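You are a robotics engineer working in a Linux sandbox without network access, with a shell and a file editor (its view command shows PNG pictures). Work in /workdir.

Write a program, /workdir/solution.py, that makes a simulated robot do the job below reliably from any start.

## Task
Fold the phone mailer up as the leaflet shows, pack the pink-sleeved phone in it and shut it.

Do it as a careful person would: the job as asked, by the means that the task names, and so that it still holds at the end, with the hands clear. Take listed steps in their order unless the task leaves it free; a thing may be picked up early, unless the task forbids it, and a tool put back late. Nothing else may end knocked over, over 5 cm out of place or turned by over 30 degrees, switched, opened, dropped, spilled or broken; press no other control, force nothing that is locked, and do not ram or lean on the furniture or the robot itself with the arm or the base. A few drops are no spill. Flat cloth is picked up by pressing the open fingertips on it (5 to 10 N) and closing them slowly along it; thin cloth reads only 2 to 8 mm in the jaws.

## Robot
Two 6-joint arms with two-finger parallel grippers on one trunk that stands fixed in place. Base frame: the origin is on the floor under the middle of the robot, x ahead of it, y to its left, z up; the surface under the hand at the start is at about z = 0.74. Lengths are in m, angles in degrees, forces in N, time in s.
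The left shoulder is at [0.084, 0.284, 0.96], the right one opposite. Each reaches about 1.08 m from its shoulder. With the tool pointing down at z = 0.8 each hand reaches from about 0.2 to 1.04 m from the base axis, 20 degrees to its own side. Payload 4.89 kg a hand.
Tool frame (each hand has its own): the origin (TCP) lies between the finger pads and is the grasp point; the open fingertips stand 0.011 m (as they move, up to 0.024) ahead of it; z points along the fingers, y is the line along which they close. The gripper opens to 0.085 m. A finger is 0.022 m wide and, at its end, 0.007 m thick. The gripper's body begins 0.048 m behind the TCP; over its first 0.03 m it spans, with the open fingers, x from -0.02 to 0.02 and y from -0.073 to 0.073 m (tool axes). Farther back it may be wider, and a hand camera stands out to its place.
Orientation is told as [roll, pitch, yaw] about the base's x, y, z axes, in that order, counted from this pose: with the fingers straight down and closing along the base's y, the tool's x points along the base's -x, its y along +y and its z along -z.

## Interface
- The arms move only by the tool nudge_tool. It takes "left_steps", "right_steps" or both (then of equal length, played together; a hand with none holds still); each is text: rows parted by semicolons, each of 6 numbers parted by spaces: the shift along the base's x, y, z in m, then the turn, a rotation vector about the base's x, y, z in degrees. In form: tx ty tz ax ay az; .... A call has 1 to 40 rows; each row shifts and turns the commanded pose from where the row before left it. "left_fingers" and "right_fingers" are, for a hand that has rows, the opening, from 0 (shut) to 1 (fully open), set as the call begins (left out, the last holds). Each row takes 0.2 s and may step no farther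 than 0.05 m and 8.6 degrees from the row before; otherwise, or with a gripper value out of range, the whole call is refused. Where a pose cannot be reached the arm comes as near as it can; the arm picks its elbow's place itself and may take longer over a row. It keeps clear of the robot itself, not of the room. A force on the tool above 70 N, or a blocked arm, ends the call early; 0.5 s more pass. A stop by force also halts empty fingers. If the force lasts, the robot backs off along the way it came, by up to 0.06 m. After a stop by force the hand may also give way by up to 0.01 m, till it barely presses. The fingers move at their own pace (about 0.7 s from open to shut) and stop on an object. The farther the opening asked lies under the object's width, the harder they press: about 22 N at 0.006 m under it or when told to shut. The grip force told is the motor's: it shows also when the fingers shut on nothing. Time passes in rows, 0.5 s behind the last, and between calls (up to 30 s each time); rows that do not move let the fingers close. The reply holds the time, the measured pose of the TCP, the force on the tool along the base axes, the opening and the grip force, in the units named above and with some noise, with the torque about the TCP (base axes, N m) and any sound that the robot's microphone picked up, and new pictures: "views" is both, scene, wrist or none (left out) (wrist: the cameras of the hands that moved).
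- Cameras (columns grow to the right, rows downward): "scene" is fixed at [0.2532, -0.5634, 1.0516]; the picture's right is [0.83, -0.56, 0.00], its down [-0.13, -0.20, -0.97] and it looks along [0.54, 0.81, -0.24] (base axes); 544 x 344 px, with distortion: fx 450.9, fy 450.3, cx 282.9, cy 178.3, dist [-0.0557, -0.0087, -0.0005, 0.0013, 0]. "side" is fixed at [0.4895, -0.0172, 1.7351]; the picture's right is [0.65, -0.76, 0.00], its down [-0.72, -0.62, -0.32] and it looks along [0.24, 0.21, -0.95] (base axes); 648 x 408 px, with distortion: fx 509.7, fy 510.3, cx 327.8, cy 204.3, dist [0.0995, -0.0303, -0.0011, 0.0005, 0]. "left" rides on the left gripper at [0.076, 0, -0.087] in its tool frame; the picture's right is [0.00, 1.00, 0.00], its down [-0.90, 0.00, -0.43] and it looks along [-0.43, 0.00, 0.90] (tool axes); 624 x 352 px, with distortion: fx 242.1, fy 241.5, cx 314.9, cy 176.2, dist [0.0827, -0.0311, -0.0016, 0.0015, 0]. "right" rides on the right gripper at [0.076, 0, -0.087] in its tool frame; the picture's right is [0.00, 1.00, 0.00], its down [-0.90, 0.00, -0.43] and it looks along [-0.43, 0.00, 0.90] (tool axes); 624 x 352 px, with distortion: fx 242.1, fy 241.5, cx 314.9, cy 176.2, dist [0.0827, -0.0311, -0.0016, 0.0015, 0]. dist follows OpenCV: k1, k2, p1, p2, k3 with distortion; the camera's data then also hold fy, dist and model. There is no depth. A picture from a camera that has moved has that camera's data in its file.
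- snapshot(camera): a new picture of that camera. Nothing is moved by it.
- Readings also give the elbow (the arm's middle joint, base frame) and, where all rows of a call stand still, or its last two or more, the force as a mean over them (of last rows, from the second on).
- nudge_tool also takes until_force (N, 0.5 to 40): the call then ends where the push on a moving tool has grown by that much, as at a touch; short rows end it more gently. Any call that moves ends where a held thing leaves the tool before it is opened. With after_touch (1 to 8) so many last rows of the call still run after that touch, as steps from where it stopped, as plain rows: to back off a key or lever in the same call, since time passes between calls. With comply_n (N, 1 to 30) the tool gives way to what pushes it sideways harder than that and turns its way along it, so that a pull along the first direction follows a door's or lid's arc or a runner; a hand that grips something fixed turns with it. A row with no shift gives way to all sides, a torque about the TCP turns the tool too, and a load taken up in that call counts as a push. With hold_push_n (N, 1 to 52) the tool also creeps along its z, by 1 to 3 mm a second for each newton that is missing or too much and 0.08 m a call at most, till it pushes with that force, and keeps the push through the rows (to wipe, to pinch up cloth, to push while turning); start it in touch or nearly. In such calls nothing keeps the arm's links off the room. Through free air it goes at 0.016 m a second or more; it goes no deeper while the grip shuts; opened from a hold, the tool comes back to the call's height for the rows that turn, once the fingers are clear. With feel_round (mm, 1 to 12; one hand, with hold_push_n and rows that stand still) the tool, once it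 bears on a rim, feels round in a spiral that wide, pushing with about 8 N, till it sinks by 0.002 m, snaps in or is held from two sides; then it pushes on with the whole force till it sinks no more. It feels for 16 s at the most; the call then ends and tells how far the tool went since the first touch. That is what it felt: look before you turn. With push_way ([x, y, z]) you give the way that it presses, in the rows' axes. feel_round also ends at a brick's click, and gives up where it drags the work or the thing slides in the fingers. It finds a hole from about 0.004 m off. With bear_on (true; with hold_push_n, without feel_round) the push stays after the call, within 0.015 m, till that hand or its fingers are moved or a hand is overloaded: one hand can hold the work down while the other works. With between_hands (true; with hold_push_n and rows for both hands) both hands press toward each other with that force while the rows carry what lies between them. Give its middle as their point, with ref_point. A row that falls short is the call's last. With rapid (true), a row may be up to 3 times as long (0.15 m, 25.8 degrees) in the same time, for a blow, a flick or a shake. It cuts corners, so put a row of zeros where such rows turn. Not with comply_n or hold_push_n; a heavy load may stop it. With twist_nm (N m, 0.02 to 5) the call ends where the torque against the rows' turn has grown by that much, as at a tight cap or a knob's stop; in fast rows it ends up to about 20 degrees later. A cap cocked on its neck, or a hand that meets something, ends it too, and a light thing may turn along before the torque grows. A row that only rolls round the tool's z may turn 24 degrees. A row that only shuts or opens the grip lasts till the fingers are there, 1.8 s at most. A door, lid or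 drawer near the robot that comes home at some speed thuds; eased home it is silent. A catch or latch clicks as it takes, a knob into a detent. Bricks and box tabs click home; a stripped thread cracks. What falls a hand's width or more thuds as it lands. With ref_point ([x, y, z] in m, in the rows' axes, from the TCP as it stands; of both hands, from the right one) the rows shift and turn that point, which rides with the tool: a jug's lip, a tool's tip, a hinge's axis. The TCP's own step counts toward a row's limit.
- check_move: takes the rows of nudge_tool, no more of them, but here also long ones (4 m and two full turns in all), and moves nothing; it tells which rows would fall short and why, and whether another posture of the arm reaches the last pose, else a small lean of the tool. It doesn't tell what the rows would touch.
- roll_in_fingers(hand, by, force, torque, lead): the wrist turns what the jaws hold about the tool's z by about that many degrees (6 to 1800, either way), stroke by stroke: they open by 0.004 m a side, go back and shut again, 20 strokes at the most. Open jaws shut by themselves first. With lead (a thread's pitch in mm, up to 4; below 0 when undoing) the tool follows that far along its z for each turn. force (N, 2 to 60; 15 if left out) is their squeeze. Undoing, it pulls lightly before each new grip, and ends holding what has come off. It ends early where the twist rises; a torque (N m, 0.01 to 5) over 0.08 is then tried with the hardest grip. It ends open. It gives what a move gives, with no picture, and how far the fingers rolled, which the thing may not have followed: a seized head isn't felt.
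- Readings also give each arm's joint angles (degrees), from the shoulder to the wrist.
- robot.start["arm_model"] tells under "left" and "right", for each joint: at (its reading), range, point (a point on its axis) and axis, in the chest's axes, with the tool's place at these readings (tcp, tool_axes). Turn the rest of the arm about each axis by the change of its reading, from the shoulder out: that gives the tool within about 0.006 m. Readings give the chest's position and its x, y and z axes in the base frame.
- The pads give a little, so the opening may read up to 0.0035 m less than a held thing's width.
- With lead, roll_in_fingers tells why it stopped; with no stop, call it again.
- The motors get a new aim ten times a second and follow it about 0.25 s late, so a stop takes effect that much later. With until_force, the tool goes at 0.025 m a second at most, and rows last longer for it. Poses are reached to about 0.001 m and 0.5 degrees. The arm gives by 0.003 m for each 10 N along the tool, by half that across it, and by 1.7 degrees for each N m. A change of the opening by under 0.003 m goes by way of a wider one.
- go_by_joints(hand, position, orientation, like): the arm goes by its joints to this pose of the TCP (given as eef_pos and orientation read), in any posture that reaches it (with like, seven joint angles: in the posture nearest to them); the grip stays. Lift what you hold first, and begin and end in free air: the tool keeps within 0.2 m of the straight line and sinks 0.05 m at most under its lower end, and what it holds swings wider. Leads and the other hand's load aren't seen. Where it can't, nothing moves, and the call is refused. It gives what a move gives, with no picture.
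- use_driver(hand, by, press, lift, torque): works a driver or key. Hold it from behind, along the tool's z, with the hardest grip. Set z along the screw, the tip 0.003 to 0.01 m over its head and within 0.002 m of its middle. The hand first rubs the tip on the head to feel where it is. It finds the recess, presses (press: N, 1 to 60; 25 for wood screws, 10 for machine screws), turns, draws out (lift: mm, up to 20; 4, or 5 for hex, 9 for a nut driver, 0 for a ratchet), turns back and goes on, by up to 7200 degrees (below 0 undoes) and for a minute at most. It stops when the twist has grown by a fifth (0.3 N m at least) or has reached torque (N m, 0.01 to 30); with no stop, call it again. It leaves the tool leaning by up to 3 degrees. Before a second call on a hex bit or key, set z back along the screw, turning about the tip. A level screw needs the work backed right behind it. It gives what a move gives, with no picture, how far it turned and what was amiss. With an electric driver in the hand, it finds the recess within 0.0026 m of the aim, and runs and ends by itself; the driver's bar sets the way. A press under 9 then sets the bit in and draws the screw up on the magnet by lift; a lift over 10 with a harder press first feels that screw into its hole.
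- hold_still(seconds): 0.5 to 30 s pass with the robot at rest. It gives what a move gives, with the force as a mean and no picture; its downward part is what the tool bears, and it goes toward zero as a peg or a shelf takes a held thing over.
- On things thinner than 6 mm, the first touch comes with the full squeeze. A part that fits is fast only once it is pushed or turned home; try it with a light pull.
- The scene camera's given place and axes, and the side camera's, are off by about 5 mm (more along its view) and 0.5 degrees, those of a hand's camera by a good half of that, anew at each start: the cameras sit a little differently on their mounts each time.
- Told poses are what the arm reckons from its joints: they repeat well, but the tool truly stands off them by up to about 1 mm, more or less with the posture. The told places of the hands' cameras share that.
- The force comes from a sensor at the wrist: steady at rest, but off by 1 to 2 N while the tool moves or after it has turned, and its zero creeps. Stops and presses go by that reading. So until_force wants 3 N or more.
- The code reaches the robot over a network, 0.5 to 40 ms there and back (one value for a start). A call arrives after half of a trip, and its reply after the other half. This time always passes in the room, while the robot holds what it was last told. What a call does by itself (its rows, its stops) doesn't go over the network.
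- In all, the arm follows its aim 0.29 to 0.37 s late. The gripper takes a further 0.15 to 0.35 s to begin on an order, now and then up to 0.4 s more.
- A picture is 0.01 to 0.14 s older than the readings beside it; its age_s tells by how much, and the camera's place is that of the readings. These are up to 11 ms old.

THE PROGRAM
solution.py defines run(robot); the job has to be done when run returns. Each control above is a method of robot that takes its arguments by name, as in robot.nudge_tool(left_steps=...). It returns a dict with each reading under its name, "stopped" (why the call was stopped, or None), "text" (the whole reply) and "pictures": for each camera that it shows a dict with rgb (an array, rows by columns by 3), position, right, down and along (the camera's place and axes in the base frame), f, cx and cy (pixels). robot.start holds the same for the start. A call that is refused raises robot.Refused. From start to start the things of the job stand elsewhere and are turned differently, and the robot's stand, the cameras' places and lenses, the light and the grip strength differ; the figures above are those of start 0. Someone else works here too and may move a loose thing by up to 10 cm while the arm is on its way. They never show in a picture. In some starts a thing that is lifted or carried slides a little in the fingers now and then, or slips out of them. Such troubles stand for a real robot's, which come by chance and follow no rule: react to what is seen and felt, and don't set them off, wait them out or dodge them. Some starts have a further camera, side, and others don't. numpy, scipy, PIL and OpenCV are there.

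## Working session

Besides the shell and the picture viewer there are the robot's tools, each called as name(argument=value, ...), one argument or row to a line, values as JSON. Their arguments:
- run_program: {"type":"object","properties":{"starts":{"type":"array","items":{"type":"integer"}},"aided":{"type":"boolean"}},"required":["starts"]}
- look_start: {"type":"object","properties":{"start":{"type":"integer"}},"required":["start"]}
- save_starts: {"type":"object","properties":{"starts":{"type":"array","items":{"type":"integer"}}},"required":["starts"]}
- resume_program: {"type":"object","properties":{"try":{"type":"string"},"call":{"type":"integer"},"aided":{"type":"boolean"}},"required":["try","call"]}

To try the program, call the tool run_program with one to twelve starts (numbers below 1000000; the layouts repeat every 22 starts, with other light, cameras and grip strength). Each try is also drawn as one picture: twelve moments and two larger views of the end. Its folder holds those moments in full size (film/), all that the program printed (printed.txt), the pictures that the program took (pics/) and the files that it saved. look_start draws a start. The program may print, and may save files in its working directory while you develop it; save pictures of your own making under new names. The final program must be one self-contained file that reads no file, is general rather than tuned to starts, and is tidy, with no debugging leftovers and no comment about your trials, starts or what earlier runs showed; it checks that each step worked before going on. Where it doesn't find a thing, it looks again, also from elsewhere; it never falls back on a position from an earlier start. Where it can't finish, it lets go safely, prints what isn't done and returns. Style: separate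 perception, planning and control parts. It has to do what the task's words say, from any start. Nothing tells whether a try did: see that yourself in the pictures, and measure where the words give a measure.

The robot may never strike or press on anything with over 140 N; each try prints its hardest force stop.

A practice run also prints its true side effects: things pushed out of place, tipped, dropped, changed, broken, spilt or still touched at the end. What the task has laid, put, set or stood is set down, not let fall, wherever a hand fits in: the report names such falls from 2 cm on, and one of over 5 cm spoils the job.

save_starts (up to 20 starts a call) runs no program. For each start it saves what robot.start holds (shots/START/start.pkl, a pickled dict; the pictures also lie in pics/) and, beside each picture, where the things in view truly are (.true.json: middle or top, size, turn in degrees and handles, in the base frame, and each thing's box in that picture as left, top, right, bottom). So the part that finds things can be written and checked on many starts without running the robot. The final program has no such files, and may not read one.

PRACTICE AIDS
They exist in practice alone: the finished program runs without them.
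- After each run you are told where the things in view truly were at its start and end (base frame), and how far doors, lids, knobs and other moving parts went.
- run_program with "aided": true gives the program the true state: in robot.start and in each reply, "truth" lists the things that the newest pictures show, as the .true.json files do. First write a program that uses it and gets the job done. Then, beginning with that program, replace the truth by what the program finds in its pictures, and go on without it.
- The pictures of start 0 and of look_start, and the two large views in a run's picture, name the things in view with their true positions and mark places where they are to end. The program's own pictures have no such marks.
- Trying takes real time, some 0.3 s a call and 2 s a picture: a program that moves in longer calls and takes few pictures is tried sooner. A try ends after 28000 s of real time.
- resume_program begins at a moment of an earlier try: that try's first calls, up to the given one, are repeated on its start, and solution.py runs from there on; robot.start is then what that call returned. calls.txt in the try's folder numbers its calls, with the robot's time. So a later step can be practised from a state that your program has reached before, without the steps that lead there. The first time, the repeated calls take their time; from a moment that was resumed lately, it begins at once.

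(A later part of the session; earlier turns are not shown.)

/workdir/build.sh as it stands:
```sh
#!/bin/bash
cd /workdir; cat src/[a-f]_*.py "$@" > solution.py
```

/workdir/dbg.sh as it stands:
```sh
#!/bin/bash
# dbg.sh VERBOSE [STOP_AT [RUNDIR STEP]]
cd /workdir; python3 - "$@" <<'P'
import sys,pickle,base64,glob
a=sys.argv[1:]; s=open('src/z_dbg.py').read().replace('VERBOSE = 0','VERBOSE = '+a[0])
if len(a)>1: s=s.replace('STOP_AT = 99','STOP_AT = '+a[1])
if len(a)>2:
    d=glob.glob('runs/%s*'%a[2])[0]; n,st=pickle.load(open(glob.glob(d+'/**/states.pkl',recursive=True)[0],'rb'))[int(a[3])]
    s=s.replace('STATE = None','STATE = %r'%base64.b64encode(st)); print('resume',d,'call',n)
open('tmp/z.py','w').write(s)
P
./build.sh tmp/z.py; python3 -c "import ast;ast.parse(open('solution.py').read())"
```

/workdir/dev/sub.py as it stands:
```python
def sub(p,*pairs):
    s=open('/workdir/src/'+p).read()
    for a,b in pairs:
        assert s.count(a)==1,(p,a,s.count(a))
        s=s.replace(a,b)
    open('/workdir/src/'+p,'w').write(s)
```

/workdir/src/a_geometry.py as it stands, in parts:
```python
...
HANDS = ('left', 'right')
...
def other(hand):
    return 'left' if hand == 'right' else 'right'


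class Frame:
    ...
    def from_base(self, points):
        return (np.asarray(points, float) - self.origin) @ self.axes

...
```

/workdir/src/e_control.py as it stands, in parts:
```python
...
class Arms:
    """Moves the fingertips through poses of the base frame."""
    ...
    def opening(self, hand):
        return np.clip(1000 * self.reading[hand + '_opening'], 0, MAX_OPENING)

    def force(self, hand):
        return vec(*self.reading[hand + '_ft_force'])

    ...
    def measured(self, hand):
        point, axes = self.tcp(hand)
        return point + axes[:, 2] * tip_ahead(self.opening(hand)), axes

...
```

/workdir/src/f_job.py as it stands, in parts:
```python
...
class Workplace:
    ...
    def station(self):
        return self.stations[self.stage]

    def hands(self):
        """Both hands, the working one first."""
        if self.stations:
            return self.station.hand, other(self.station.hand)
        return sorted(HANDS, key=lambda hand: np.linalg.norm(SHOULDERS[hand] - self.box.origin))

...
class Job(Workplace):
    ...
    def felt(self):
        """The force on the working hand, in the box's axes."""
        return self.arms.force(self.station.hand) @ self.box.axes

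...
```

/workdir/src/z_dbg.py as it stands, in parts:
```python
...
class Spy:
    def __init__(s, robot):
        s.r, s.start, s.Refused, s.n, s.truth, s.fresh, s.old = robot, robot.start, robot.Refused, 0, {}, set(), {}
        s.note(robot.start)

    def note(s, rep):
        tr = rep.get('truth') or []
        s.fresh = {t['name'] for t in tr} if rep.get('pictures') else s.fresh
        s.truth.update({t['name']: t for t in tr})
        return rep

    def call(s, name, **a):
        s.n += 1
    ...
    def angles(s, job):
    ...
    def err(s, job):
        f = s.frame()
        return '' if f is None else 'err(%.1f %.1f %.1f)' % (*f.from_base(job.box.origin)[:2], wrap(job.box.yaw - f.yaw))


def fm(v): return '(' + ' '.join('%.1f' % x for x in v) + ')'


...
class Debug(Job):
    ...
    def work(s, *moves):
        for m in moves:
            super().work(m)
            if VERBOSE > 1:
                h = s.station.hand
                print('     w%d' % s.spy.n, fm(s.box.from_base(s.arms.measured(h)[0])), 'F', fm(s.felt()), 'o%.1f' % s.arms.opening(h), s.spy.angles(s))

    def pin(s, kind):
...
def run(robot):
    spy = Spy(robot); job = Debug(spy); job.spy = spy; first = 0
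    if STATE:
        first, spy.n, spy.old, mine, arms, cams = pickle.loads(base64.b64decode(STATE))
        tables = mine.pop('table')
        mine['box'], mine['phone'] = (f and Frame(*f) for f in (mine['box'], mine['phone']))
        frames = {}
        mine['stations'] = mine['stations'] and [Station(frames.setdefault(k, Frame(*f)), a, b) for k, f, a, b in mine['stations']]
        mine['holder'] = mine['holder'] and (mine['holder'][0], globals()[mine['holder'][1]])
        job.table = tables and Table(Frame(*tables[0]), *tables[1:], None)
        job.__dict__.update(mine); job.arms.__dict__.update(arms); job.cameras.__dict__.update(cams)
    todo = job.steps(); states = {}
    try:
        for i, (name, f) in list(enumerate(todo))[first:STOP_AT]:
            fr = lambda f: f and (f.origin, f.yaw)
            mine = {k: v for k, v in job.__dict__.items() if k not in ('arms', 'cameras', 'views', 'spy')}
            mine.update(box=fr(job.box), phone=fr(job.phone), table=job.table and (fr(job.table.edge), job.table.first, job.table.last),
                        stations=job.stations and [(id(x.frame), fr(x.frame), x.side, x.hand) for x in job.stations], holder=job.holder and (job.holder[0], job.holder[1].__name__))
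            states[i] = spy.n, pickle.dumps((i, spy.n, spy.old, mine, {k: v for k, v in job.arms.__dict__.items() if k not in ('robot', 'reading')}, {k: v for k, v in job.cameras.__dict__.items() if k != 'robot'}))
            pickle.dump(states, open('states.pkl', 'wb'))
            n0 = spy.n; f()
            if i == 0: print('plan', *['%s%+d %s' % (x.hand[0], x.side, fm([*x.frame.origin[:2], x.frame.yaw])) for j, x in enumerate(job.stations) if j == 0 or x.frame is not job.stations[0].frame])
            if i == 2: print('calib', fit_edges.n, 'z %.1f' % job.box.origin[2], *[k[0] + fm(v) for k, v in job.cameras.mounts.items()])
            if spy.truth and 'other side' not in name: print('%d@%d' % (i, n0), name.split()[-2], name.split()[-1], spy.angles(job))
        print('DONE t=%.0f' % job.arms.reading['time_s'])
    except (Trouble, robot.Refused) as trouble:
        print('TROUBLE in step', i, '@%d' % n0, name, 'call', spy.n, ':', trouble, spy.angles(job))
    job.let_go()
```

run_program(
  starts=[24,25,26,28,29],
  aided=true,
)

```text
start 24: the program ran to its end; ended at 580 s after 295 calls; force stops 0; side effects: none; picture: runs/042_start24/film.png
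truly, at the start (base frame, m): phone mailer middle [0.763, -0.014, 0.741], turned -110.0 degrees; pink-sleeved phone middle [0.815, 0.348, 0.75], turned 106.0 degrees; phone mailer inside top [0.767, -0.015, 0.743], turned -110.0 degrees; phone mailer right front ear middle [0.642, -0.104, 0.741], turned to -0.0 degrees (shut 90.0, open 0.0); phone mailer right inner wall middle [0.699, -0.192, 0.741], turned to 0.0 degrees (shut 90.0, open 0.0); phone mailer left front ear middle [0.727, 0.133, 0.741], turned to -0.0 degrees (shut 90.0, open 0.0); phone mailer right wall top middle [0.709, -0.164, 0.741], turned to 0.0 degrees (shut 90.0, open 0.0); phone mailer left inner wall middle [0.828, 0.164, 0.741], turned to 0.0 degrees (shut 90.0, open 0.0); phone mailer right outer wall middle [0.719, -0.136, 0.741], turned to -0.0 degrees (shut 90.0, open 0.0); phone mailer left wall top middle [0.818, 0.136, 0.741], turned to 0.0 degrees (shut 90.0, open 0.0); phone mailer left outer wall middle [0.807, 0.108, 0.741], turned to -0.0 degrees (shut 90.0, open 0.0); phone mailer front wall middle [0.683, 0.015, 0.741], turned to 0.0 degrees (shut 90.0, open 0.0); phone mailer right back ear middle [0.8, -0.161, 0.741], turned to 0.0 degrees (shut 90.0, open 0.0)
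truly, at the end (base frame, m): phone mailer middle [0.682, -0.028, 0.742], turned -95.0 degrees; pink-sleeved phone middle [0.815, 0.348, 0.75], turned 106.0 degrees; phone mailer inside top [0.686, -0.028, 0.743], turned -95.0 degrees; phone mailer right front ear middle [0.641, -0.121, 0.766], turned to 96.6 degrees (shut 90.0, open 0.0); phone mailer right inner wall middle [0.665, -0.215, 0.75], turned to 18.7 degrees (shut 90.0, open 0.0); phone mailer front wall middle [0.624, -0.022, 0.768], turned to 91.2 degrees (shut 90.0, open 0.0); phone mailer right wall top middle [0.668, -0.187, 0.742], turned to 1.0 degrees (shut 90.0, open 0.0); phone mailer left front ear middle [0.659, 0.075, 0.766], turned to 89.5 degrees (shut 90.0, open 0.0); phone mailer right outer wall middle [0.671, -0.157, 0.742], turned to -0.2 degrees (shut 90.0, open 0.0); phone mailer left wall top middle [0.691, 0.072, 0.795], turned to 87.4 degrees (shut 90.0, open 0.0); phone mailer right back ear middle [0.708, -0.128, 0.768], turned to 95.4 degrees (shut 90.0, open 0.0); phone mailer right lid wing middle [0.762, -0.147, 0.847], turned to 1.0 degrees (shut 90.0, open 0.0); phone mailer left outer wall middle [0.692, 0.075, 0.768], turned to 89.5 degrees (shut 90.0, open 0.0); phone mailer left inner wall middle [0.691, 0.068, 0.769], turned to 91.8 degrees (shut 90.0, open 0.0); phone mailer left back ear middle [0.726, 0.069, 0.768], turned to 89.5 degrees (shut 90.0, open 0.0); phone mailer lid middle [0.771, -0.036, 0.845], turned to -24.6 degrees (shut 90.0, open 0.0)
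truly, parts that move: phone mailer right front ear turns from 90 (shut) to 0 (open) degrees: -0 at the start, -63.7 to 163.1 on the way, 96.6 at the end; phone mailer right inner wall turns from 90 (shut) to 0 (open) degrees: 0 at the start, 0 to 44.9 on the way, 18.7 at the end; phone mailer left front ear turns from 90 (shut) to 0 (open) degrees: -0 at the start, -63.7 to 163.6 on the way, 89.5 at the end; phone mailer right wall top turns from 90 (shut) to 0 (open) degrees: 0 at the start, 0 to 15.1 on the way, 1 at the end; phone mailer left inner wall turns from 90 (shut) to 0 (open) degrees: 0 at the start, 0 to 110.7 on the way, 91.8 at the end; phone mailer right outer wall turns from 90 (shut) to 0 (open) degrees: -0 at the start, -0.2 to 10.8 on the way, -0.2 at the end; phone mailer left wall top turns from 90 (shut) to 0 (open) degrees: 0 at the start, -0.6 to 97.8 on the way, 87.4 at the end; phone mailer left outer wall turns from 90 (shut) to 0 (open) degrees: -0 at the start, -0.1 to 91.2 on the way, 89.5 at the end
plan r+1 (672.8 -34.0 269.4)
0@0 the phone err(4.2 2.2 -0.1) 
1@12 make room err(4.2 2.2 -0.1) 
   !!33 stopped in row 2 (right hand): the held thing left the tool; 
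calib [93, 84, 80, 99, 99, 87, 98, 107] z 739.9 l(-1.2 -2.9 -0.8 0.4 -0.2 0.4) r(3.0 -0.1 -0.0 0.4 0.0 0.2)
2@13 within reach err(1.3 0.0 0.3) 
3@75 back wall err(-0.3 1.2 1.4) BW=88 LBE=-30 L=-25 RBE=-28
4@103 front wall err(0.6 0.0 0.0) FW=94 LFE=-36 RFE=-36
5@132 two ears err(-0.0 0.8 0.1) RBE=96 RFE=97
7@169 two ears err(0.5 0.5 0.4) LBE=97 LFE=97
   !!251 heard: click, click
8@201 side wall err(1.2 0.2 0.6) BW=87 FW=91 LBE=90 LFE=90 LIW=92 LOW=90 LWT=88
TROUBLE in step 10 @257 roll and lock a side wall call 290 : the finger kept losing the edge err(0.7 0.7 0.3) RIW=33 ROW=10 RWT=9

start 25: the program ran to its end; ended at 607 s after 318 calls; force stops 0; side effects: none; picture: runs/042_start25/film.png
truly, at the start (base frame, m): phone mailer middle [0.745, -0.055, 0.741], turned -77.0 degrees; pink-sleeved phone middle [0.694, 0.408, 0.75], turned 115.0 degrees; phone mailer inside top [0.749, -0.054, 0.743], turned -77.0 degrees; phone mailer right front ear middle [0.691, -0.197, 0.741], turned to -0.0 degrees (shut 90.0, open 0.0); phone mailer right inner wall middle [0.788, -0.239, 0.741], turned to 0.0 degrees (shut 90.0, open 0.0); phone mailer right wall top middle [0.781, -0.211, 0.741], turned to 0.0 degrees (shut 90.0, open 0.0); phone mailer right outer wall middle [0.774, -0.182, 0.741], turned to -0.0 degrees (shut 90.0, open 0.0); phone mailer front wall middle [0.662, -0.074, 0.741], turned to 0.0 degrees (shut 90.0, open 0.0); phone mailer right back ear middle [0.855, -0.159, 0.741], turned to 0.0 degrees (shut 90.0, open 0.0); phone mailer left inner wall middle [0.703, 0.129, 0.741], turned to 0.0 degrees (shut 90.0, open 0.0); phone mailer left front ear middle [0.635, 0.049, 0.741], turned to -0.0 degrees (shut 90.0,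 open 0.0); phone mailer left wall top middle [0.709, 0.101, 0.741], turned to 0.0 degrees (shut 90.0, open 0.0); phone mailer left outer wall middle [0.716, 0.072, 0.741], turned to -0.0 degrees (shut 90.0, open 0.0); phone mailer back wall middle [0.829, -0.036, 0.741], turned to -0.0 degrees (shut 90.0, open 0.0); phone mailer right lid wing middle [0.937, -0.125, 0.741], turned to 0.0 degrees (shut 90.0, open 0.0)
truly, at the end (base frame, m): phone mailer middle [0.657, -0.084, 0.742], turned -78.0 degrees; pink-sleeved phone middle [0.694, 0.408, 0.75], turned 115.0 degrees; phone mailer inside top [0.661, -0.083, 0.743], turned -78.0 degrees; phone mailer front wall middle [0.6, -0.097, 0.768], turned to 91.3 degrees (shut 90.0, open 0.0); phone mailer right wall top middle [0.678, -0.182, 0.795], turned to 89.6 degrees (shut 90.0, open 0.0); phone mailer right inner wall middle [0.677, -0.178, 0.769], turned to 89.6 degrees (shut 90.0, open 0.0); phone mailer right outer wall middle [0.679, -0.185, 0.768], turned to 89.5 degrees (shut 90.0, open 0.0); phone mailer left inner wall middle [0.617, 0.099, 0.75], turned to 17.5 degrees (shut 90.0, open 0.0); phone mailer left front ear middle [0.604, 0.004, 0.766], turned to 96.6 degrees (shut 90.0, open 0.0); phone mailer left wall top middle [0.623, 0.072, 0.742], turned to 1.4 degrees (shut 90.0, open 0.0); phone mailer left outer wall middle [0.629, 0.043, 0.742], turned to -0.2 degrees (shut 90.0, open 0.0); phone mailer right lid wing middle [0.766, -0.174, 0.847], turned to 0.0 degrees (shut 90.0, open 0.0); phone mailer lid middle [0.741, -0.066, 0.846], turned to -24.9 degrees (shut 90.0, open 0.0); phone mailer left lid wing middle [0.718, 0.043, 0.848], turned to 1.0 degrees (shut 90.0, open 0.0); phone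 mailer left back ear middle [0.669, 0.018, 0.768], turned to 96.1 degrees (shut 90.0, open 0.0); phone mailer tuck flap middle [0.777, -0.058, 0.918], turned to -0.0 degrees (shut 90.0, open 0.0)
truly, parts that move: phone mailer right front ear turns from 90 (shut) to 0 (open) degrees: -0 at the start, -60.8 to 164 on the way, 89.5 at the end; phone mailer right inner wall turns from 90 (shut) to 0 (open) degrees: 0 at the start, 0 to 108.2 on the way, 89.6 at the end; phone mailer right wall top turns from 90 (shut) to 0 (open) degrees: 0 at the start, 0 to 98.1 on the way, 89.6 at the end; phone mailer right outer wall turns from 90 (shut) to 0 (open) degrees: -0 at the start, -0.1 to 91.2 on the way, 89.5 at the end; phone mailer front wall turns from 90 (shut) to 0 (open) degrees: 0 at the start, 0 to 155.3 on the way, 91.3 at the end; phone mailer right back ear turns from 90 (shut) to 0 (open) degrees: 0 at the start, -53.8 to 161.8 on the way, 89.5 at the end; phone mailer left inner wall turns from 90 (shut) to 0 (open) degrees: 0 at the start, 0 to 43.2 on the way, 17.5 at the end; phone mailer left front ear turns from 90 (shut) to 0 (open) degrees: -0 at the start, -60.8 to 162.2 on the way, 96.6 at the end
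plan l-1 (653.1 -85.4 280.3)
0@0 the phone err(3.7 -0.5 -0.0) 
1@12 make room err(3.7 -0.5 -0.0) 
   !!22 stopped in row 2 (right hand): the held thing left the tool; 
   !!36 stopped in row 2 (left hand): the held thing left the tool; 
calib [105, 114, 107, 118, 89, 64, 72, 69] z 739.4 r(0.0 -1.2 0.5 0.5 -0.2 0.1) l(-1.1 -1.1 -2.3 0.2 -0.5 0.8)
2@13 within reach err(1.1 -0.0 0.4) 
3@77 back wall err(1.5 1.5 -0.5) BW=88 LBE=-28 L=-25 RBE=-29
4@147 front wall err(-0.9 0.1 0.4) FW=93 LFE=-34 RFE=-34
5@175 two ears err(-0.1 0.3 0.3) LBE=96 LFE=97
7@212 two ears err(0.4 0.1 0.3) RBE=96 RFE=98
   !!275 heard: click, click
8@244 side wall err(0.2 -0.1 0.0) FW=91 RBE=90 RFE=90 RIW=90 ROW=90 RWT=90
TROUBLE in step 10 @281 roll and lock a side wall call 313 : the finger kept losing the edge err(-0.9 0.2 0.3) LIW=32 LOW=10 LWT=9

start 26: the program ran to its end; ended at 583 s after 273 calls; force stops 0; side effects: none; picture: runs/042_start26/film.png
truly, at the start (base frame, m): phone mailer middle [0.607, 0.386, 0.741], turned -50.0 degrees; pink-sleeved phone middle [0.325, 0.658, 0.75], turned -106.0 degrees; phone mailer inside top [0.61, 0.388, 0.743], turned -50.0 degrees; phone mailer right front ear middle [0.625, 0.235, 0.741], turned to -0.0 degrees (shut 90.0, open 0.0); phone mailer right inner wall middle [0.73, 0.242, 0.741], turned to 0.0 degrees (shut 90.0, open 0.0); phone mailer right wall top middle [0.711, 0.264, 0.741], turned to 0.0 degrees (shut 90.0, open 0.0); phone mailer right outer wall middle [0.692, 0.287, 0.741], turned to -0.0 degrees (shut 90.0, open 0.0); phone mailer front wall middle [0.542, 0.33, 0.741], turned to 0.0 degrees (shut 90.0, open 0.0)
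truly, at the end (base frame, m): phone mailer middle [0.612, 0.355, 0.741], turned 65.0 degrees; pink-sleeved phone middle [0.325, 0.658, 0.75], turned -106.0 degrees; phone mailer inside top [0.609, 0.357, 0.743], turned 65.0 degrees; phone mailer tuck flap middle [0.509, 0.404, 0.921], turned to -0.9 degrees (shut 90.0, open 0.0); phone mailer lid middle [0.537, 0.39, 0.848], turned to -20.9 degrees (shut 90.0, open 0.0); phone mailer left lid wing middle [0.49, 0.29, 0.849], turned to 1.0 degrees (shut 90.0, open 0.0); phone mailer right lid wing middle [0.584, 0.491, 0.849], turned to 0.0 degrees (shut 90.0, open 0.0); phone mailer back wall middle [0.558, 0.381, 0.768], turned to 88.3 degrees (shut 90.0, open 0.0); phone mailer left back ear middle [0.54, 0.281, 0.767], turned to 94.0 degrees (shut 90.0, open 0.0); phone mailer right inner wall middle [0.66, 0.458, 0.799], turned to 68.3 degrees (shut 90.0, open 0.0); phone mailer left front ear middle [0.601, 0.254, 0.766], turned to 98.2 degrees (shut 90.0, open 0.0); phone mailer right back ear middle [0.624, 0.459, 0.767], turned to 92.1 degrees (shut 90.0, open 0.0); phone mailer left outer wall middle [0.557, 0.238, 0.742], turned to 0.8 degrees (shut 90.0, open 0.0); phone mailer front wall middle [0.665, 0.331, 0.768], turned to 91.2 degrees (shut 90.0, open 0.0); phone mailer left wall top middle [0.544, 0.211, 0.742], turned to 0.5 degrees (shut 90.0, open 0.0); phone mailer right wall top middle [0.67, 0.48, 0.786], turned to 38.8 degrees (shut 90.0, open 0.0)
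truly, parts that move: phone mailer right front ear turns from 90 (shut) to 0 (open) degrees: -0 at the start, -57.9 to 160.3 on the way, 89.4 at the end; phone mailer right inner wall turns from 90 (shut) to 0 (open) degrees: 0 at the start, 0 to 117.7 on the way, 68.3 at the end; phone mailer right wall top turns from 90 (shut) to 0 (open) degrees: 0 at the start, 0 to 71.5 on the way, 38.8 at the end; phone mailer right outer wall turns from 90 (shut) to 0 (open) degrees: -0 at the start, -0.1 to 91.2 on the way, 50.2 at the end; phone mailer front wall turns from 90 (shut) to 0 (open) degrees: 0 at the start, 0 to 154.4 on the way, 91.2 at the end; phone mailer left outer wall turns from 90 (shut) to 0 (open) degrees: -0 at the start, -0 to 1.1 on the way, 0.8 at the end; phone mailer left wall top turns from 90 (shut) to 0 (open) degrees: 0 at the start, 0 to 0.9 on the way, 0.5 at the end; phone mailer left back ear turns from 90 (shut) to 0 (open) degrees: 0 at the start, -52.1 to 159.6 on the way, 94 at the end
plan l-1 (671.3 308.5 275.3) l+1 (610.9 354.1 65.3) l-1 (596.9 339.9 295.3) l+1 (625.0 368.3 45.3)
0@0 the phone err(0.7 -1.9 0.3) 
1@11 make room err(0.7 -1.9 0.3) 
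calib [78, 87, 85, 113] z 739.9 l(0.5 -0.5 -4.2 0.4 -0.3 -0.3)
2@12 within reach err(-0.3 -1.2 -0.1) 
3@53 back wall err(1.7 0.3 -1.5) BW=89 LBE=-28 L=-21 RBE=-31
4@81 front wall err(-0.7 -1.0 0.1) FW=92 LFE=-32 RFE=-32
5@110 two ears err(0.4 -0.8 -0.3) BW=88 LBE=94 LFE=98
7@158 two ears err(-1.3 3.0 0.0) BW=90 RBE=100 RFE=96
   !!214 stopped in row 4 (left hand): the held thing left the tool; 
   !!233 stopped in row 3 (left hand): the held thing left the tool; 
   !!254 stopped in row 3 (left hand): the held thing left the tool; 
TROUBLE in step 8 @190 roll and lock a side wall call 268 : the side wall's tabs did not click into their slots err(-2.2 4.4 0.3) RBE=92 RFE=89 RIW=68 ROW=50 RWT=39

start 28: the program ran to its end; ended at 288 s after 161 calls; force stops 1, the hardest at 70 N; side effects: none; picture: runs/042_start28/film.png
truly, at the start (base frame, m): phone mailer middle [0.436, -0.632, 0.741], turned -109.0 degrees; pink-sleeved phone middle [0.694, -0.31, 0.75], turned -59.0 degrees; phone mailer inside top [0.439, -0.633, 0.743], turned -109.0 degrees; phone mailer left outer wall middle [0.478, -0.509, 0.741], turned to -0.0 degrees (shut 90.0, open 0.0); phone mailer back wall middle [0.517, -0.66, 0.741], turned to -0.0 degrees (shut 90.0, open 0.0); phone mailer left back ear middle [0.556, -0.54, 0.741], turned to 0.0 degrees (shut 90.0, open 0.0); phone mailer left wall top middle [0.488, -0.481, 0.741], turned to 0.0 degrees (shut 90.0, open 0.0); phone mailer front wall middle [0.355, -0.604, 0.741], turned to 0.0 degrees (shut 90.0, open 0.0); phone mailer left front ear middle [0.397, -0.485, 0.741], turned to -0.0 degrees (shut 90.0, open 0.0); phone mailer left inner wall middle [0.497, -0.453, 0.741], turned to 0.0 degrees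 (shut 90.0, open 0.0); phone mailer lid middle [0.596, -0.687, 0.741], turned to -0.0 degrees (shut 90.0, open 0.0); phone mailer left lid wing middle [0.634, -0.582, 0.741], turned to 0.0 degrees (shut 90.0, open 0.0); phone mailer right outer wall middle [0.393, -0.755, 0.741], turned to -0.0 degrees (shut 90.0, open 0.0); phone mailer right back ear middle [0.474, -0.778, 0.741], turned to 0.0 degrees (shut 90.0, open 0.0); phone mailer right front ear middle [0.315, -0.723, 0.741], turned to -0.0 degrees (shut 90.0, open 0.0); phone mailer right wall top middle [0.383, -0.783, 0.741], turned to 0.0 degrees (shut 90.0, open 0.0)
truly, at the end (base frame, m): phone mailer middle [0.501, -0.455, 0.741], turned 132.0 degrees; pink-sleeved phone middle [0.172, -0.783, 0.75], turned -136.0 degrees; phone mailer inside top [0.498, -0.458, 0.743], turned 132.0 degrees; phone mailer tuck flap middle [0.472, -0.481, 0.884], turned to -51.3 degrees (shut 90.0, open 0.0); phone mailer lid middle [0.45, -0.501, 0.817], turned to 93.6 degrees (shut 90.0, open 0.0); phone mailer right lid wing middle [0.373, -0.422, 0.822], turned to -21.8 degrees (shut 90.0, open 0.0); phone mailer left lid wing middle [0.52, -0.586, 0.822], turned to -22.2 degrees (shut 90.0, open 0.0); phone mailer back wall middle [0.44, -0.51, 0.756], turned to 33.8 degrees (shut 90.0, open 0.0); phone mailer right back ear middle [0.357, -0.415, 0.756], turned to -0.0 degrees (shut 90.0, open 0.0); phone mailer right outer wall middle [0.413, -0.359, 0.742], turned to 0.0 degrees (shut 90.0, open 0.0); phone mailer front wall middle [0.564, -0.398, 0.742], turned to 0.7 degrees (shut 90.0, open 0.0); phone mailer left back ear middle [0.526, -0.602, 0.756], turned to 0.1 degrees (shut 90.0, open 0.0); phone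 mailer right wall top middle [0.393, -0.337, 0.742], turned to -0.0 degrees (shut 90.0, open 0.0); phone mailer right front ear middle [0.479, -0.305, 0.742], turned to 0.6 degrees (shut 90.0, open 0.0); phone mailer left outer wall middle [0.588, -0.552, 0.742], turned to 0.2 degrees (shut 90.0, open 0.0); phone mailer right inner wall middle [0.374, -0.315, 0.742], turned to -0.0 degrees (shut 90.0, open 0.0)
truly, parts that move: phone mailer left outer wall turns from 90 (shut) to 0 (open) degrees: -0 at the start, -0 to 0.9 on the way, 0.2 at the end; phone mailer back wall turns from 90 (shut) to 0 (open) degrees: -0 at the start, -0 to 53.5 on the way, 33.8 at the end; phone mailer left back ear turns from 90 (shut) to 0 (open) degrees: 0 at the start, 0 to 0.2 on the way, 0.1 at the end; phone mailer left wall top turns from 90 (shut) to 0 (open) degrees: 0 at the start, 0 to 1.2 on the way, 0.4 at the end; phone mailer front wall turns from 90 (shut) to 0 (open) degrees: 0 at the start, 0 to 0.7 on the way, 0.7 at the end; phone mailer left front ear turns from 90 (shut) to 0 (open) degrees: -0 at the start, -0 to 0.6 on the way, 0.6 at the end; phone mailer left inner wall turns from 90 (shut) to 0 (open) degrees: 0 at the start, -0.1 to 0 on the way, -0.1 at the end; phone mailer lid turns from 90 (shut) to 0 (open) degrees: -0 at the start, -0 to 149.3 on the way, 93.6 at the end
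plan r-1 (497.1 -464.8 125.5) r+1 (556.8 -418.3 275.5) r-1 (574.4 -400.5 115.5) r+1 (644.4 -329.2 265.5)
0@0 the phone err(4.9 1.4 0.0) 
   phone right True (692.1 -312.6 740.0) (-1.9 -2.6 0.6)
1@11 make room err(5.1 1.4 0.1) 
   !!39 stopped in row 2 (right hand): the held thing left the tool; 
   track78 r 40 [49] False err(7.3 -30.0 -14.9)
   track78 r 128 [49] False err(7.3 -30.0 -14.9)
calib [69, 73, 88, 76] z 739.9 r(1.2 -0.8 2.8 -0.1 -0.0 0.1)
2@31 within reach err(-0.2 0.3 0.0) 
   track111 r 24 [39] False err(-0.2 0.3 0.0)
   track129 r 24 [36] False err(-0.6 -0.1 0.2)
   !!156 stopped in row 5 (left hand): the force on the tool passed its limit at 70 N (the readings
TROUBLE in step 3 @107 raise the back wall call 156 : stopped in row 5 (left hand): the force on the tool passed its limit at 70 N (the readings are from after the stop); the commanded pose is now the measured one err(-0.7 -2.7 -0.8) BW=44 LLW=-42 L=149 RLW=-42 TF=-85

start 29: the program ran to its end; ended at 865 s after 425 calls; force stops 0; side effects: none; picture: runs/042_start29/film.png
truly, at the start (base frame, m): phone mailer middle [0.778, 0.25, 0.741], turned 151.0 degrees; pink-sleeved phone middle [0.699, 0.498, 0.75], turned 66.0 degrees; phone mailer inside top [0.776, 0.246, 0.743], turned 151.0 degrees; phone mailer tuck flap middle [0.658, 0.031, 0.741], turned to -0.0 degrees (shut 90.0, open 0.0); phone mailer right lid wing middle [0.598, 0.154, 0.741], turned to 0.0 degrees (shut 90.0, open 0.0); phone mailer lid middle [0.696, 0.101, 0.741], turned to -0.0 degrees (shut 90.0, open 0.0); phone mailer right inner wall middle [0.613, 0.341, 0.741], turned to 0.0 degrees (shut 90.0, open 0.0); phone mailer right back ear middle [0.627, 0.237, 0.741], turned to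 0.0 degrees (shut 90.0, open 0.0); phone mailer back wall middle [0.737, 0.175, 0.741], turned to -0.0 degrees (shut 90.0, open 0.0); phone mailer left lid wing middle [0.793, 0.046, 0.741], turned to 0.0 degrees (shut 90.0, open 0.0); phone mailer right wall top middle [0.638, 0.327, 0.741], turned to 0.0 degrees (shut 90.0, open 0.0); phone mailer right outer wall middle [0.665, 0.313, 0.741], turned to -0.0 degrees (shut 90.0, open 0.0); phone mailer right front ear middle [0.709, 0.384, 0.741], turned to -0.0 degrees (shut 90.0, open 0.0); phone mailer left back ear middle [0.848, 0.115, 0.741], turned to 0.0 degrees (shut 90.0, open 0.0)
truly, at the end (base frame, m): phone mailer middle [0.659, 0.096, 0.741], turned -102.0 degrees; phone mailer front wall middle [0.602, 0.109, 0.768], turned to 91.0 degrees (shut 90.0, open 0.0); phone mailer tuck flap middle [0.607, 0.108, 0.772], turned to 84.0 degrees (shut 90.0, open 0.0); phone mailer left wall top middle [0.681, 0.194, 0.795], turned to 88.8 degrees (shut 90.0, open 0.0); phone mailer lid middle [0.665, 0.095, 0.795], turned to 95.0 degrees (shut 90.0, open 0.0); phone mailer left lid wing middle [0.683, 0.181, 0.776], turned to 100.4 degrees (shut 90.0, open 0.0); phone mailer left inner wall middle [0.68, 0.19, 0.769], turned to 90.5 degrees (shut 90.0, open 0.0); phone mailer left outer wall middle [0.682, 0.197, 0.768], turned to 89.5 degrees (shut 90.0, open 0.0); phone mailer right wall top middle [0.638, -0.002, 0.795], turned to 88.3 degrees (shut 90.0, open 0.0); phone mailer right outer wall middle [0.637, -0.005, 0.768], turned to 89.5 degrees (shut 90.0, open 0.0); phone mailer right inner wall middle [0.638, 0.002, 0.769], turned to 90.9 degrees (shut 90.0, open 0.0); phone mailer back wall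 middle [0.719, 0.083, 0.768], turned to 84.8 degrees (shut 90.0, open 0.0)
truly, parts that move: phone mailer tuck flap turns from 90 (shut) to 0 (open) degrees: -0 at the start, -0 to 94.6 on the way, 84 at the end; phone mailer right lid wing turns from 90 (shut) to 0 (open) degrees: 0 at the start, 0 to 172 on the way, 100.5 at the end; phone mailer lid turns from 90 (shut) to 0 (open) degrees: -0 at the start, -48 to 95 on the way, 95 at the end; phone mailer right inner wall turns from 90 (shut) to 0 (open) degrees: 0 at the start, 0 to 109.1 on the way, 90.9 at the end; phone mailer right back ear turns from 90 (shut) to 0 (open) degrees: 0 at the start, -50.1 to 160.3 on the way, 89.6 at the end; phone mailer back wall turns from 90 (shut) to 0 (open) degrees: -0 at the start, -0 to 153.4 on the way, 84.8 at the end; phone mailer left lid wing turns from 90 (shut) to 0 (open) degrees: 0 at the start, -0.4 to 172 on the way, 100.4 at the end; phone mailer right wall top turns from 90 (shut) to 0 (open) degrees: 0 at the start, -0.5 to 97.1 on the way, 88.3 at the end
plan r+1 (652.9 90.9 259.6)
0@0 the phone err(0.6 2.4 0.3) 
1@11 make room err(0.6 2.4 0.3) 
calib [73, 68, 73, 92, 86, 109, 93, 90] z 739.6 l(0.9 -1.1 3.7 0.1 -0.2 -0.2) r(-1.0 -1.3 1.5 0.5 0.0 -0.2)
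2@12 within reach err(1.2 -0.8 -0.2) 
3@105 back wall err(-0.0 -0.0 1.0) BW=88 LBE=-30 L=-24 RBE=-27
4@134 front wall err(1.1 -0.6 -0.4) FW=93 LFE=-34 RFE=-34
5@163 two ears err(0.4 0.0 -0.5) RBE=96 RFE=95
7@200 two ears err(0.8 0.6 -0.5) BW=86 LBE=96 LFE=98
   !!262 heard: click, click
8@232 side wall err(1.0 0.0 -0.0) FW=91 LBE=90 LFE=90 LIW=90 LOW=90 LWT=89
   !!313 heard: click, click
10@268 side wall err(-0.3 0.4 -0.4) RBE=90 RFE=90 RIW=91 ROW=90 RWT=88
11@316 the lid err(-0.3 0.8 -0.2) L=-21 RLW=101
13@336 the lid err(1.1 -0.1 -0.1) BW=88 LLW=101 L=-24
14@366 tuck flap err(1.9 -0.2 -0.2) BW=84 L=-21
   phone left True (701.8 493.8 739.6) (2.8 -4.2 0.4)
   in box (-0.0 0.5 3.0) -0.3
15@374 the phone err(1.8 0.0 -0.2) TF=44
16@395 the lid err(0.9 0.7 -0.6) L=95 TF=84
DONE t=863
```

View /workdir/runs/042_start28/film.png

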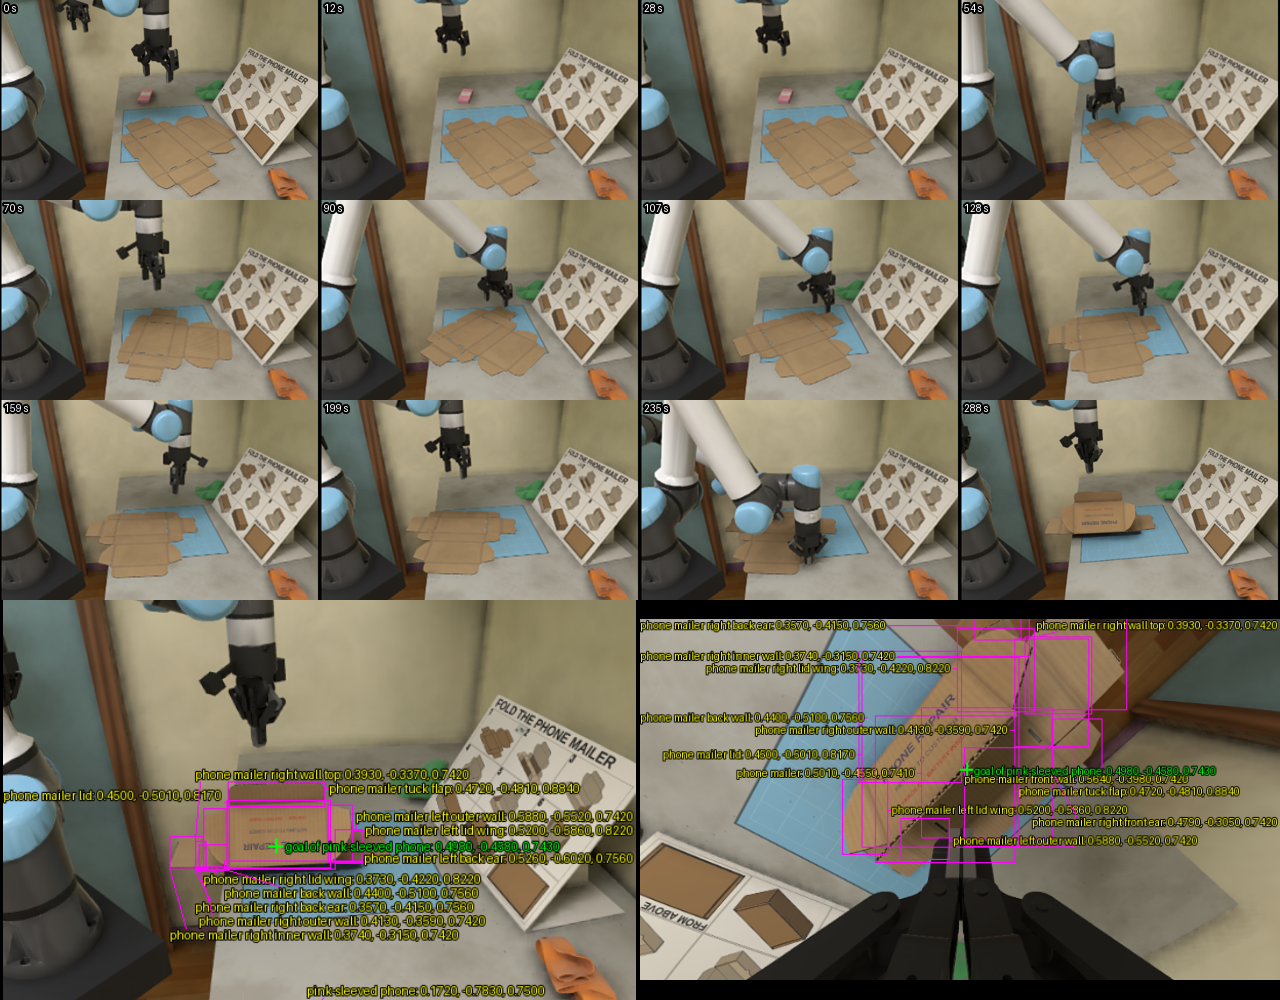

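```bash
cd /workdir; sed -n '105,162p' runs/042_start28/calls.txt | cut -c1-70 | tr '\n' '|' | cut -c1-3000; ls runs/042_start28/ runs/042_start28/film | tr '\n' ' '
```

```text
105 174.0 s nudge_tool|106 175.0 s nudge_tool|107 175.3 s snapshot|108 176.9 s nudge_tool|109 177.9 s nudge_tool|110 179.0 s nudge_tool|111 179.0 s snapshot|112 183.0 s nudge_tool|113 184.1 s nudge_tool|114 184.1 s snapshot|115 186.2 s nudge_tool|116 187.6 s nudge_tool|117 190.6 s nudge_tool|118 191.7 s nudge_tool|119 192.5 s nudge_tool|120 194.8 s nudge_tool|121 195.8 s nudge_tool|122 196.9 s nudge_tool|123 198.7 s nudge_tool|124 199.8 s nudge_tool|125 199.8 s snapshot|126 204.5 s nudge_tool|127 205.5 s nudge_tool|128 206.6 s nudge_tool|129 206.6 s snapshot|130 210.9 s nudge_tool|131 211.9 s nudge_tool|132 211.9 s snapshot|133 215.4 s nudge_tool|134 216.5 s nudge_tool|135 217.9 s nudge_tool|136 220.2 s nudge_tool|137 221.6 s nudge_tool|138 222.9 s nudge_tool|139 223.9 s nudge_tool|140 224.8 s nudge_tool|141 224.8 s snapshot|142 229.8 s nudge_tool|143 232.6 s nudge_tool|144 233.8 s nudge_tool|145 234.7 s nudge_tool|146 235.6 s nudge_tool|147 237.2 s nudge_tool|148 238.1 s nudge_tool|149 239.6 s nudge_tool|150 243.2 s nudge_tool|151 246.3 s nudge_tool|152 248.3 s nudge_tool|153 249.4 s nudge_tool|154 250.5 s nudge_tool|155 276.0 s hold_still|156 277.5 s nudge_tool|157 277.5 s snapshot|158 278.8 s nudge_tool|159 280.6 s nudge_tool|160 283.7 s nudge_tool|161 287.9 s nudge_tool|
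runs/042_start28/: calls.txt case0030.pkl case0178.pkl case0222.pkl case0270.pkl case0312.pkl case0314.pkl case0315.pkl case0358.pkl case0444.pkl case0458.pkl case0502.pkl case0516.pkl case0530.pkl case0564.pkl film film.png pics printed.txt solution.py states.pkl  runs/042_start28/film: 00_0s.png 01_12s.png 02_28s.png 03_54s.png 04_70s.png 05_90s.png 06_107s.png 07_128s.png 08_159s.png 09_199s.png 10_235s.png 11_288s.png 
```

View /workdir/runs/042_start26/film.png

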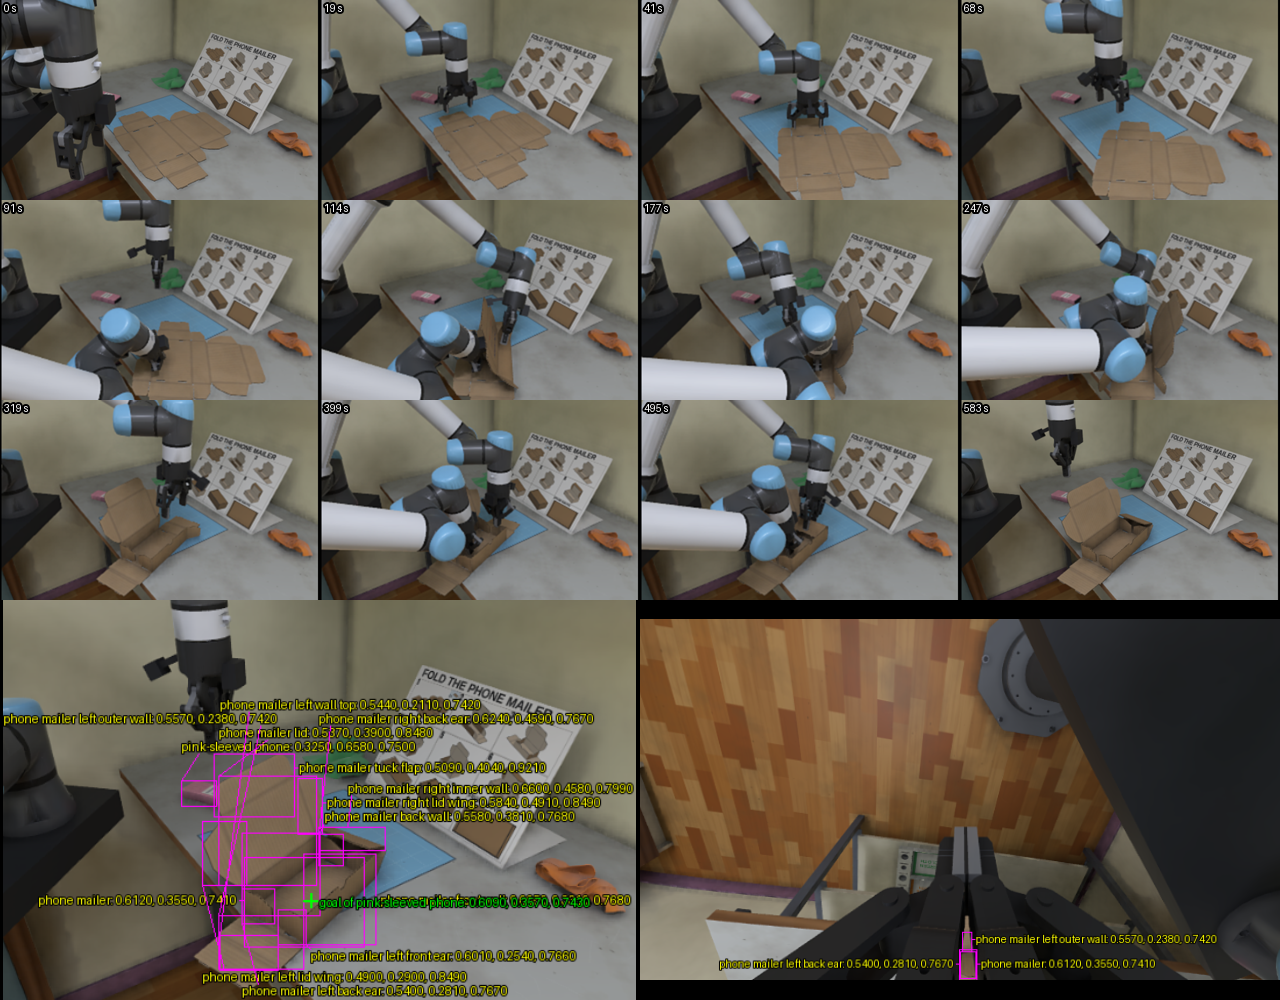

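```bash
cd /workdir; python3 - <<'E'
exec(open('dev/sub.py').read())
sub('z_dbg.py',("""        return rep

    def nudge_tool""","""        s.log(name, a, rep)
        return rep

    def log(s, name, a, rep):
        j = s.job; out = '%d %s' % (s.n, name[0])
        if name != 'snapshot':
            A = Arms.__new__(Arms); A.reading = rep
            hs = [h for h in HANDS if h + '_steps' in a] or (j.hands()[:1])
            out += ' %s%s F%s o%.0f H%s' % (hs[0][0], fm(j.box.from_base(A.measured(hs[0])[0])), fm(A.force(hs[0]) @ j.box.axes), A.opening(hs[0]), fm(A.force(other(hs[0])) @ j.box.axes))
        for t in rep.get('truth') or []:
            n = t['name']
            if 'now' in t and abs(t['now'] - s.logged.get(n, 0)) > 1.5:
                s.logged[n] = t['now']; out += ' %s=%.0f' % (''.join(w[0] for w in n[13:].split()).upper(), t['now'])
        if name == 'snapshot': out += ' ' + s.err(j)
        if rep.get('stopped'): out += ' STOP ' + rep['stopped'][:60]
        open('log.txt', 'a').write(out + '\\n')

    def nudge_tool"""),
("        s.note(robot.start)\n","        s.note(robot.start); s.logged = {}\n"),
("job.spy = spy;","job.spy = spy; spy.job = job;"),
("""                h = s.station.hand
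                print('     w%d' % s.spy.n, fm(s.box.from_base(s.arms.measured(h)[0])), 'F', fm(s.felt()), 'o%.1f' % s.arms.opening(h), s.spy.angles(s))
""","""                s.spy.angles(s)
"""))
E
./dbg.sh 2 9 042_start26 8
```

```text
resume runs/042_start26 call 190
```

resume_program(
  try="042_start26",
  call=190,
  aided=true,
)

```text
start 26: the program ran to its end; ended at 580 s after 137 calls; force stops 0; side effects: none; picture: runs/043_start26/film.png
truly, at the start (base frame, m): phone mailer middle [0.607, 0.386, 0.741], turned -50.0 degrees; pink-sleeved phone middle [0.325, 0.658, 0.75], turned -106.0 degrees; phone mailer inside top [0.61, 0.388, 0.743], turned -50.0 degrees; phone mailer right front ear middle [0.625, 0.235, 0.741], turned to -0.0 degrees (shut 90.0, open 0.0); phone mailer right inner wall middle [0.73, 0.242, 0.741], turned to 0.0 degrees (shut 90.0, open 0.0); phone mailer right wall top middle [0.711, 0.264, 0.741], turned to 0.0 degrees (shut 90.0, open 0.0); phone mailer right outer wall middle [0.692, 0.287, 0.741], turned to -0.0 degrees (shut 90.0, open 0.0); phone mailer front wall middle [0.542, 0.33, 0.741], turned to 0.0 degrees (shut 90.0, open 0.0)
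truly, at the end (base frame, m): phone mailer middle [0.612, 0.356, 0.741], turned 65.0 degrees; pink-sleeved phone middle [0.325, 0.658, 0.75], turned -106.0 degrees; phone mailer inside top [0.608, 0.358, 0.743], turned 65.0 degrees; phone mailer tuck flap middle [0.508, 0.405, 0.921], turned to -0.9 degrees (shut 90.0, open 0.0); phone mailer lid middle [0.536, 0.391, 0.847], turned to -21.0 degrees (shut 90.0, open 0.0); phone mailer left lid wing middle [0.489, 0.291, 0.849], turned to 1.0 degrees (shut 90.0, open 0.0); phone mailer right lid wing middle [0.583, 0.492, 0.849], turned to 0.0 degrees (shut 90.0, open 0.0); phone mailer back wall middle [0.558, 0.381, 0.768], turned to 88.1 degrees (shut 90.0, open 0.0); phone mailer left back ear middle [0.539, 0.282, 0.768], turned to 94.0 degrees (shut 90.0, open 0.0); phone mailer left front ear middle [0.601, 0.255, 0.766], turned to 98.2 degrees (shut 90.0, open 0.0); phone mailer right inner wall middle [0.66, 0.46, 0.8], turned to 67.5 degrees (shut 90.0, open 0.0); phone mailer right back ear middle [0.623, 0.46, 0.768], turned to 91.1 degrees (shut 90.0, open 0.0); phone mailer left outer wall middle [0.557, 0.238, 0.742], turned to 0.4 degrees (shut 90.0, open 0.0); phone mailer front wall middle [0.665, 0.331, 0.768], turned to 91.3 degrees (shut 90.0, open 0.0); phone mailer left wall top middle [0.544, 0.211, 0.742], turned to 0.5 degrees (shut 90.0, open 0.0); phone mailer left inner wall middle [0.532, 0.185, 0.742], turned to -0.0 degrees (shut 90.0, open 0.0)
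truly, parts that move: phone mailer right front ear turns from 90 (shut) to 0 (open) degrees: -0 at the start, -57.9 to 160.3 on the way, 89.4 at the end; phone mailer right inner wall turns from 90 (shut) to 0 (open) degrees: 0 at the start, 0 to 119.9 on the way, 67.5 at the end; phone mailer right wall top turns from 90 (shut) to 0 (open) degrees: 0 at the start, -0.5 to 73.6 on the way, 37.8 at the end; phone mailer right outer wall turns from 90 (shut) to 0 (open) degrees: -0 at the start, -0.1 to 91.2 on the way, 49.1 at the end; phone mailer front wall turns from 90 (shut) to 0 (open) degrees: 0 at the start, 0 to 154.4 on the way, 91.3 at the end; phone mailer left outer wall turns from 90 (shut) to 0 (open) degrees: -0 at the start, -0 to 0.5 on the way, 0.4 at the end; phone mailer left wall top turns from 90 (shut) to 0 (open) degrees: 0 at the start, 0 to 0.9 on the way, 0.5 at the end; phone mailer left back ear turns from 90 (shut) to 0 (open) degrees: 0 at the start, -52.1 to 159.6 on the way, 94 at the end
   !!224 stopped in row 3 (left hand): the held thing left the tool; 
TROUBLE in step 8 @190 roll and lock a side wall call 322 : the side wall's tabs did not click into their slots err(-2.7 3.7 0.0)
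```

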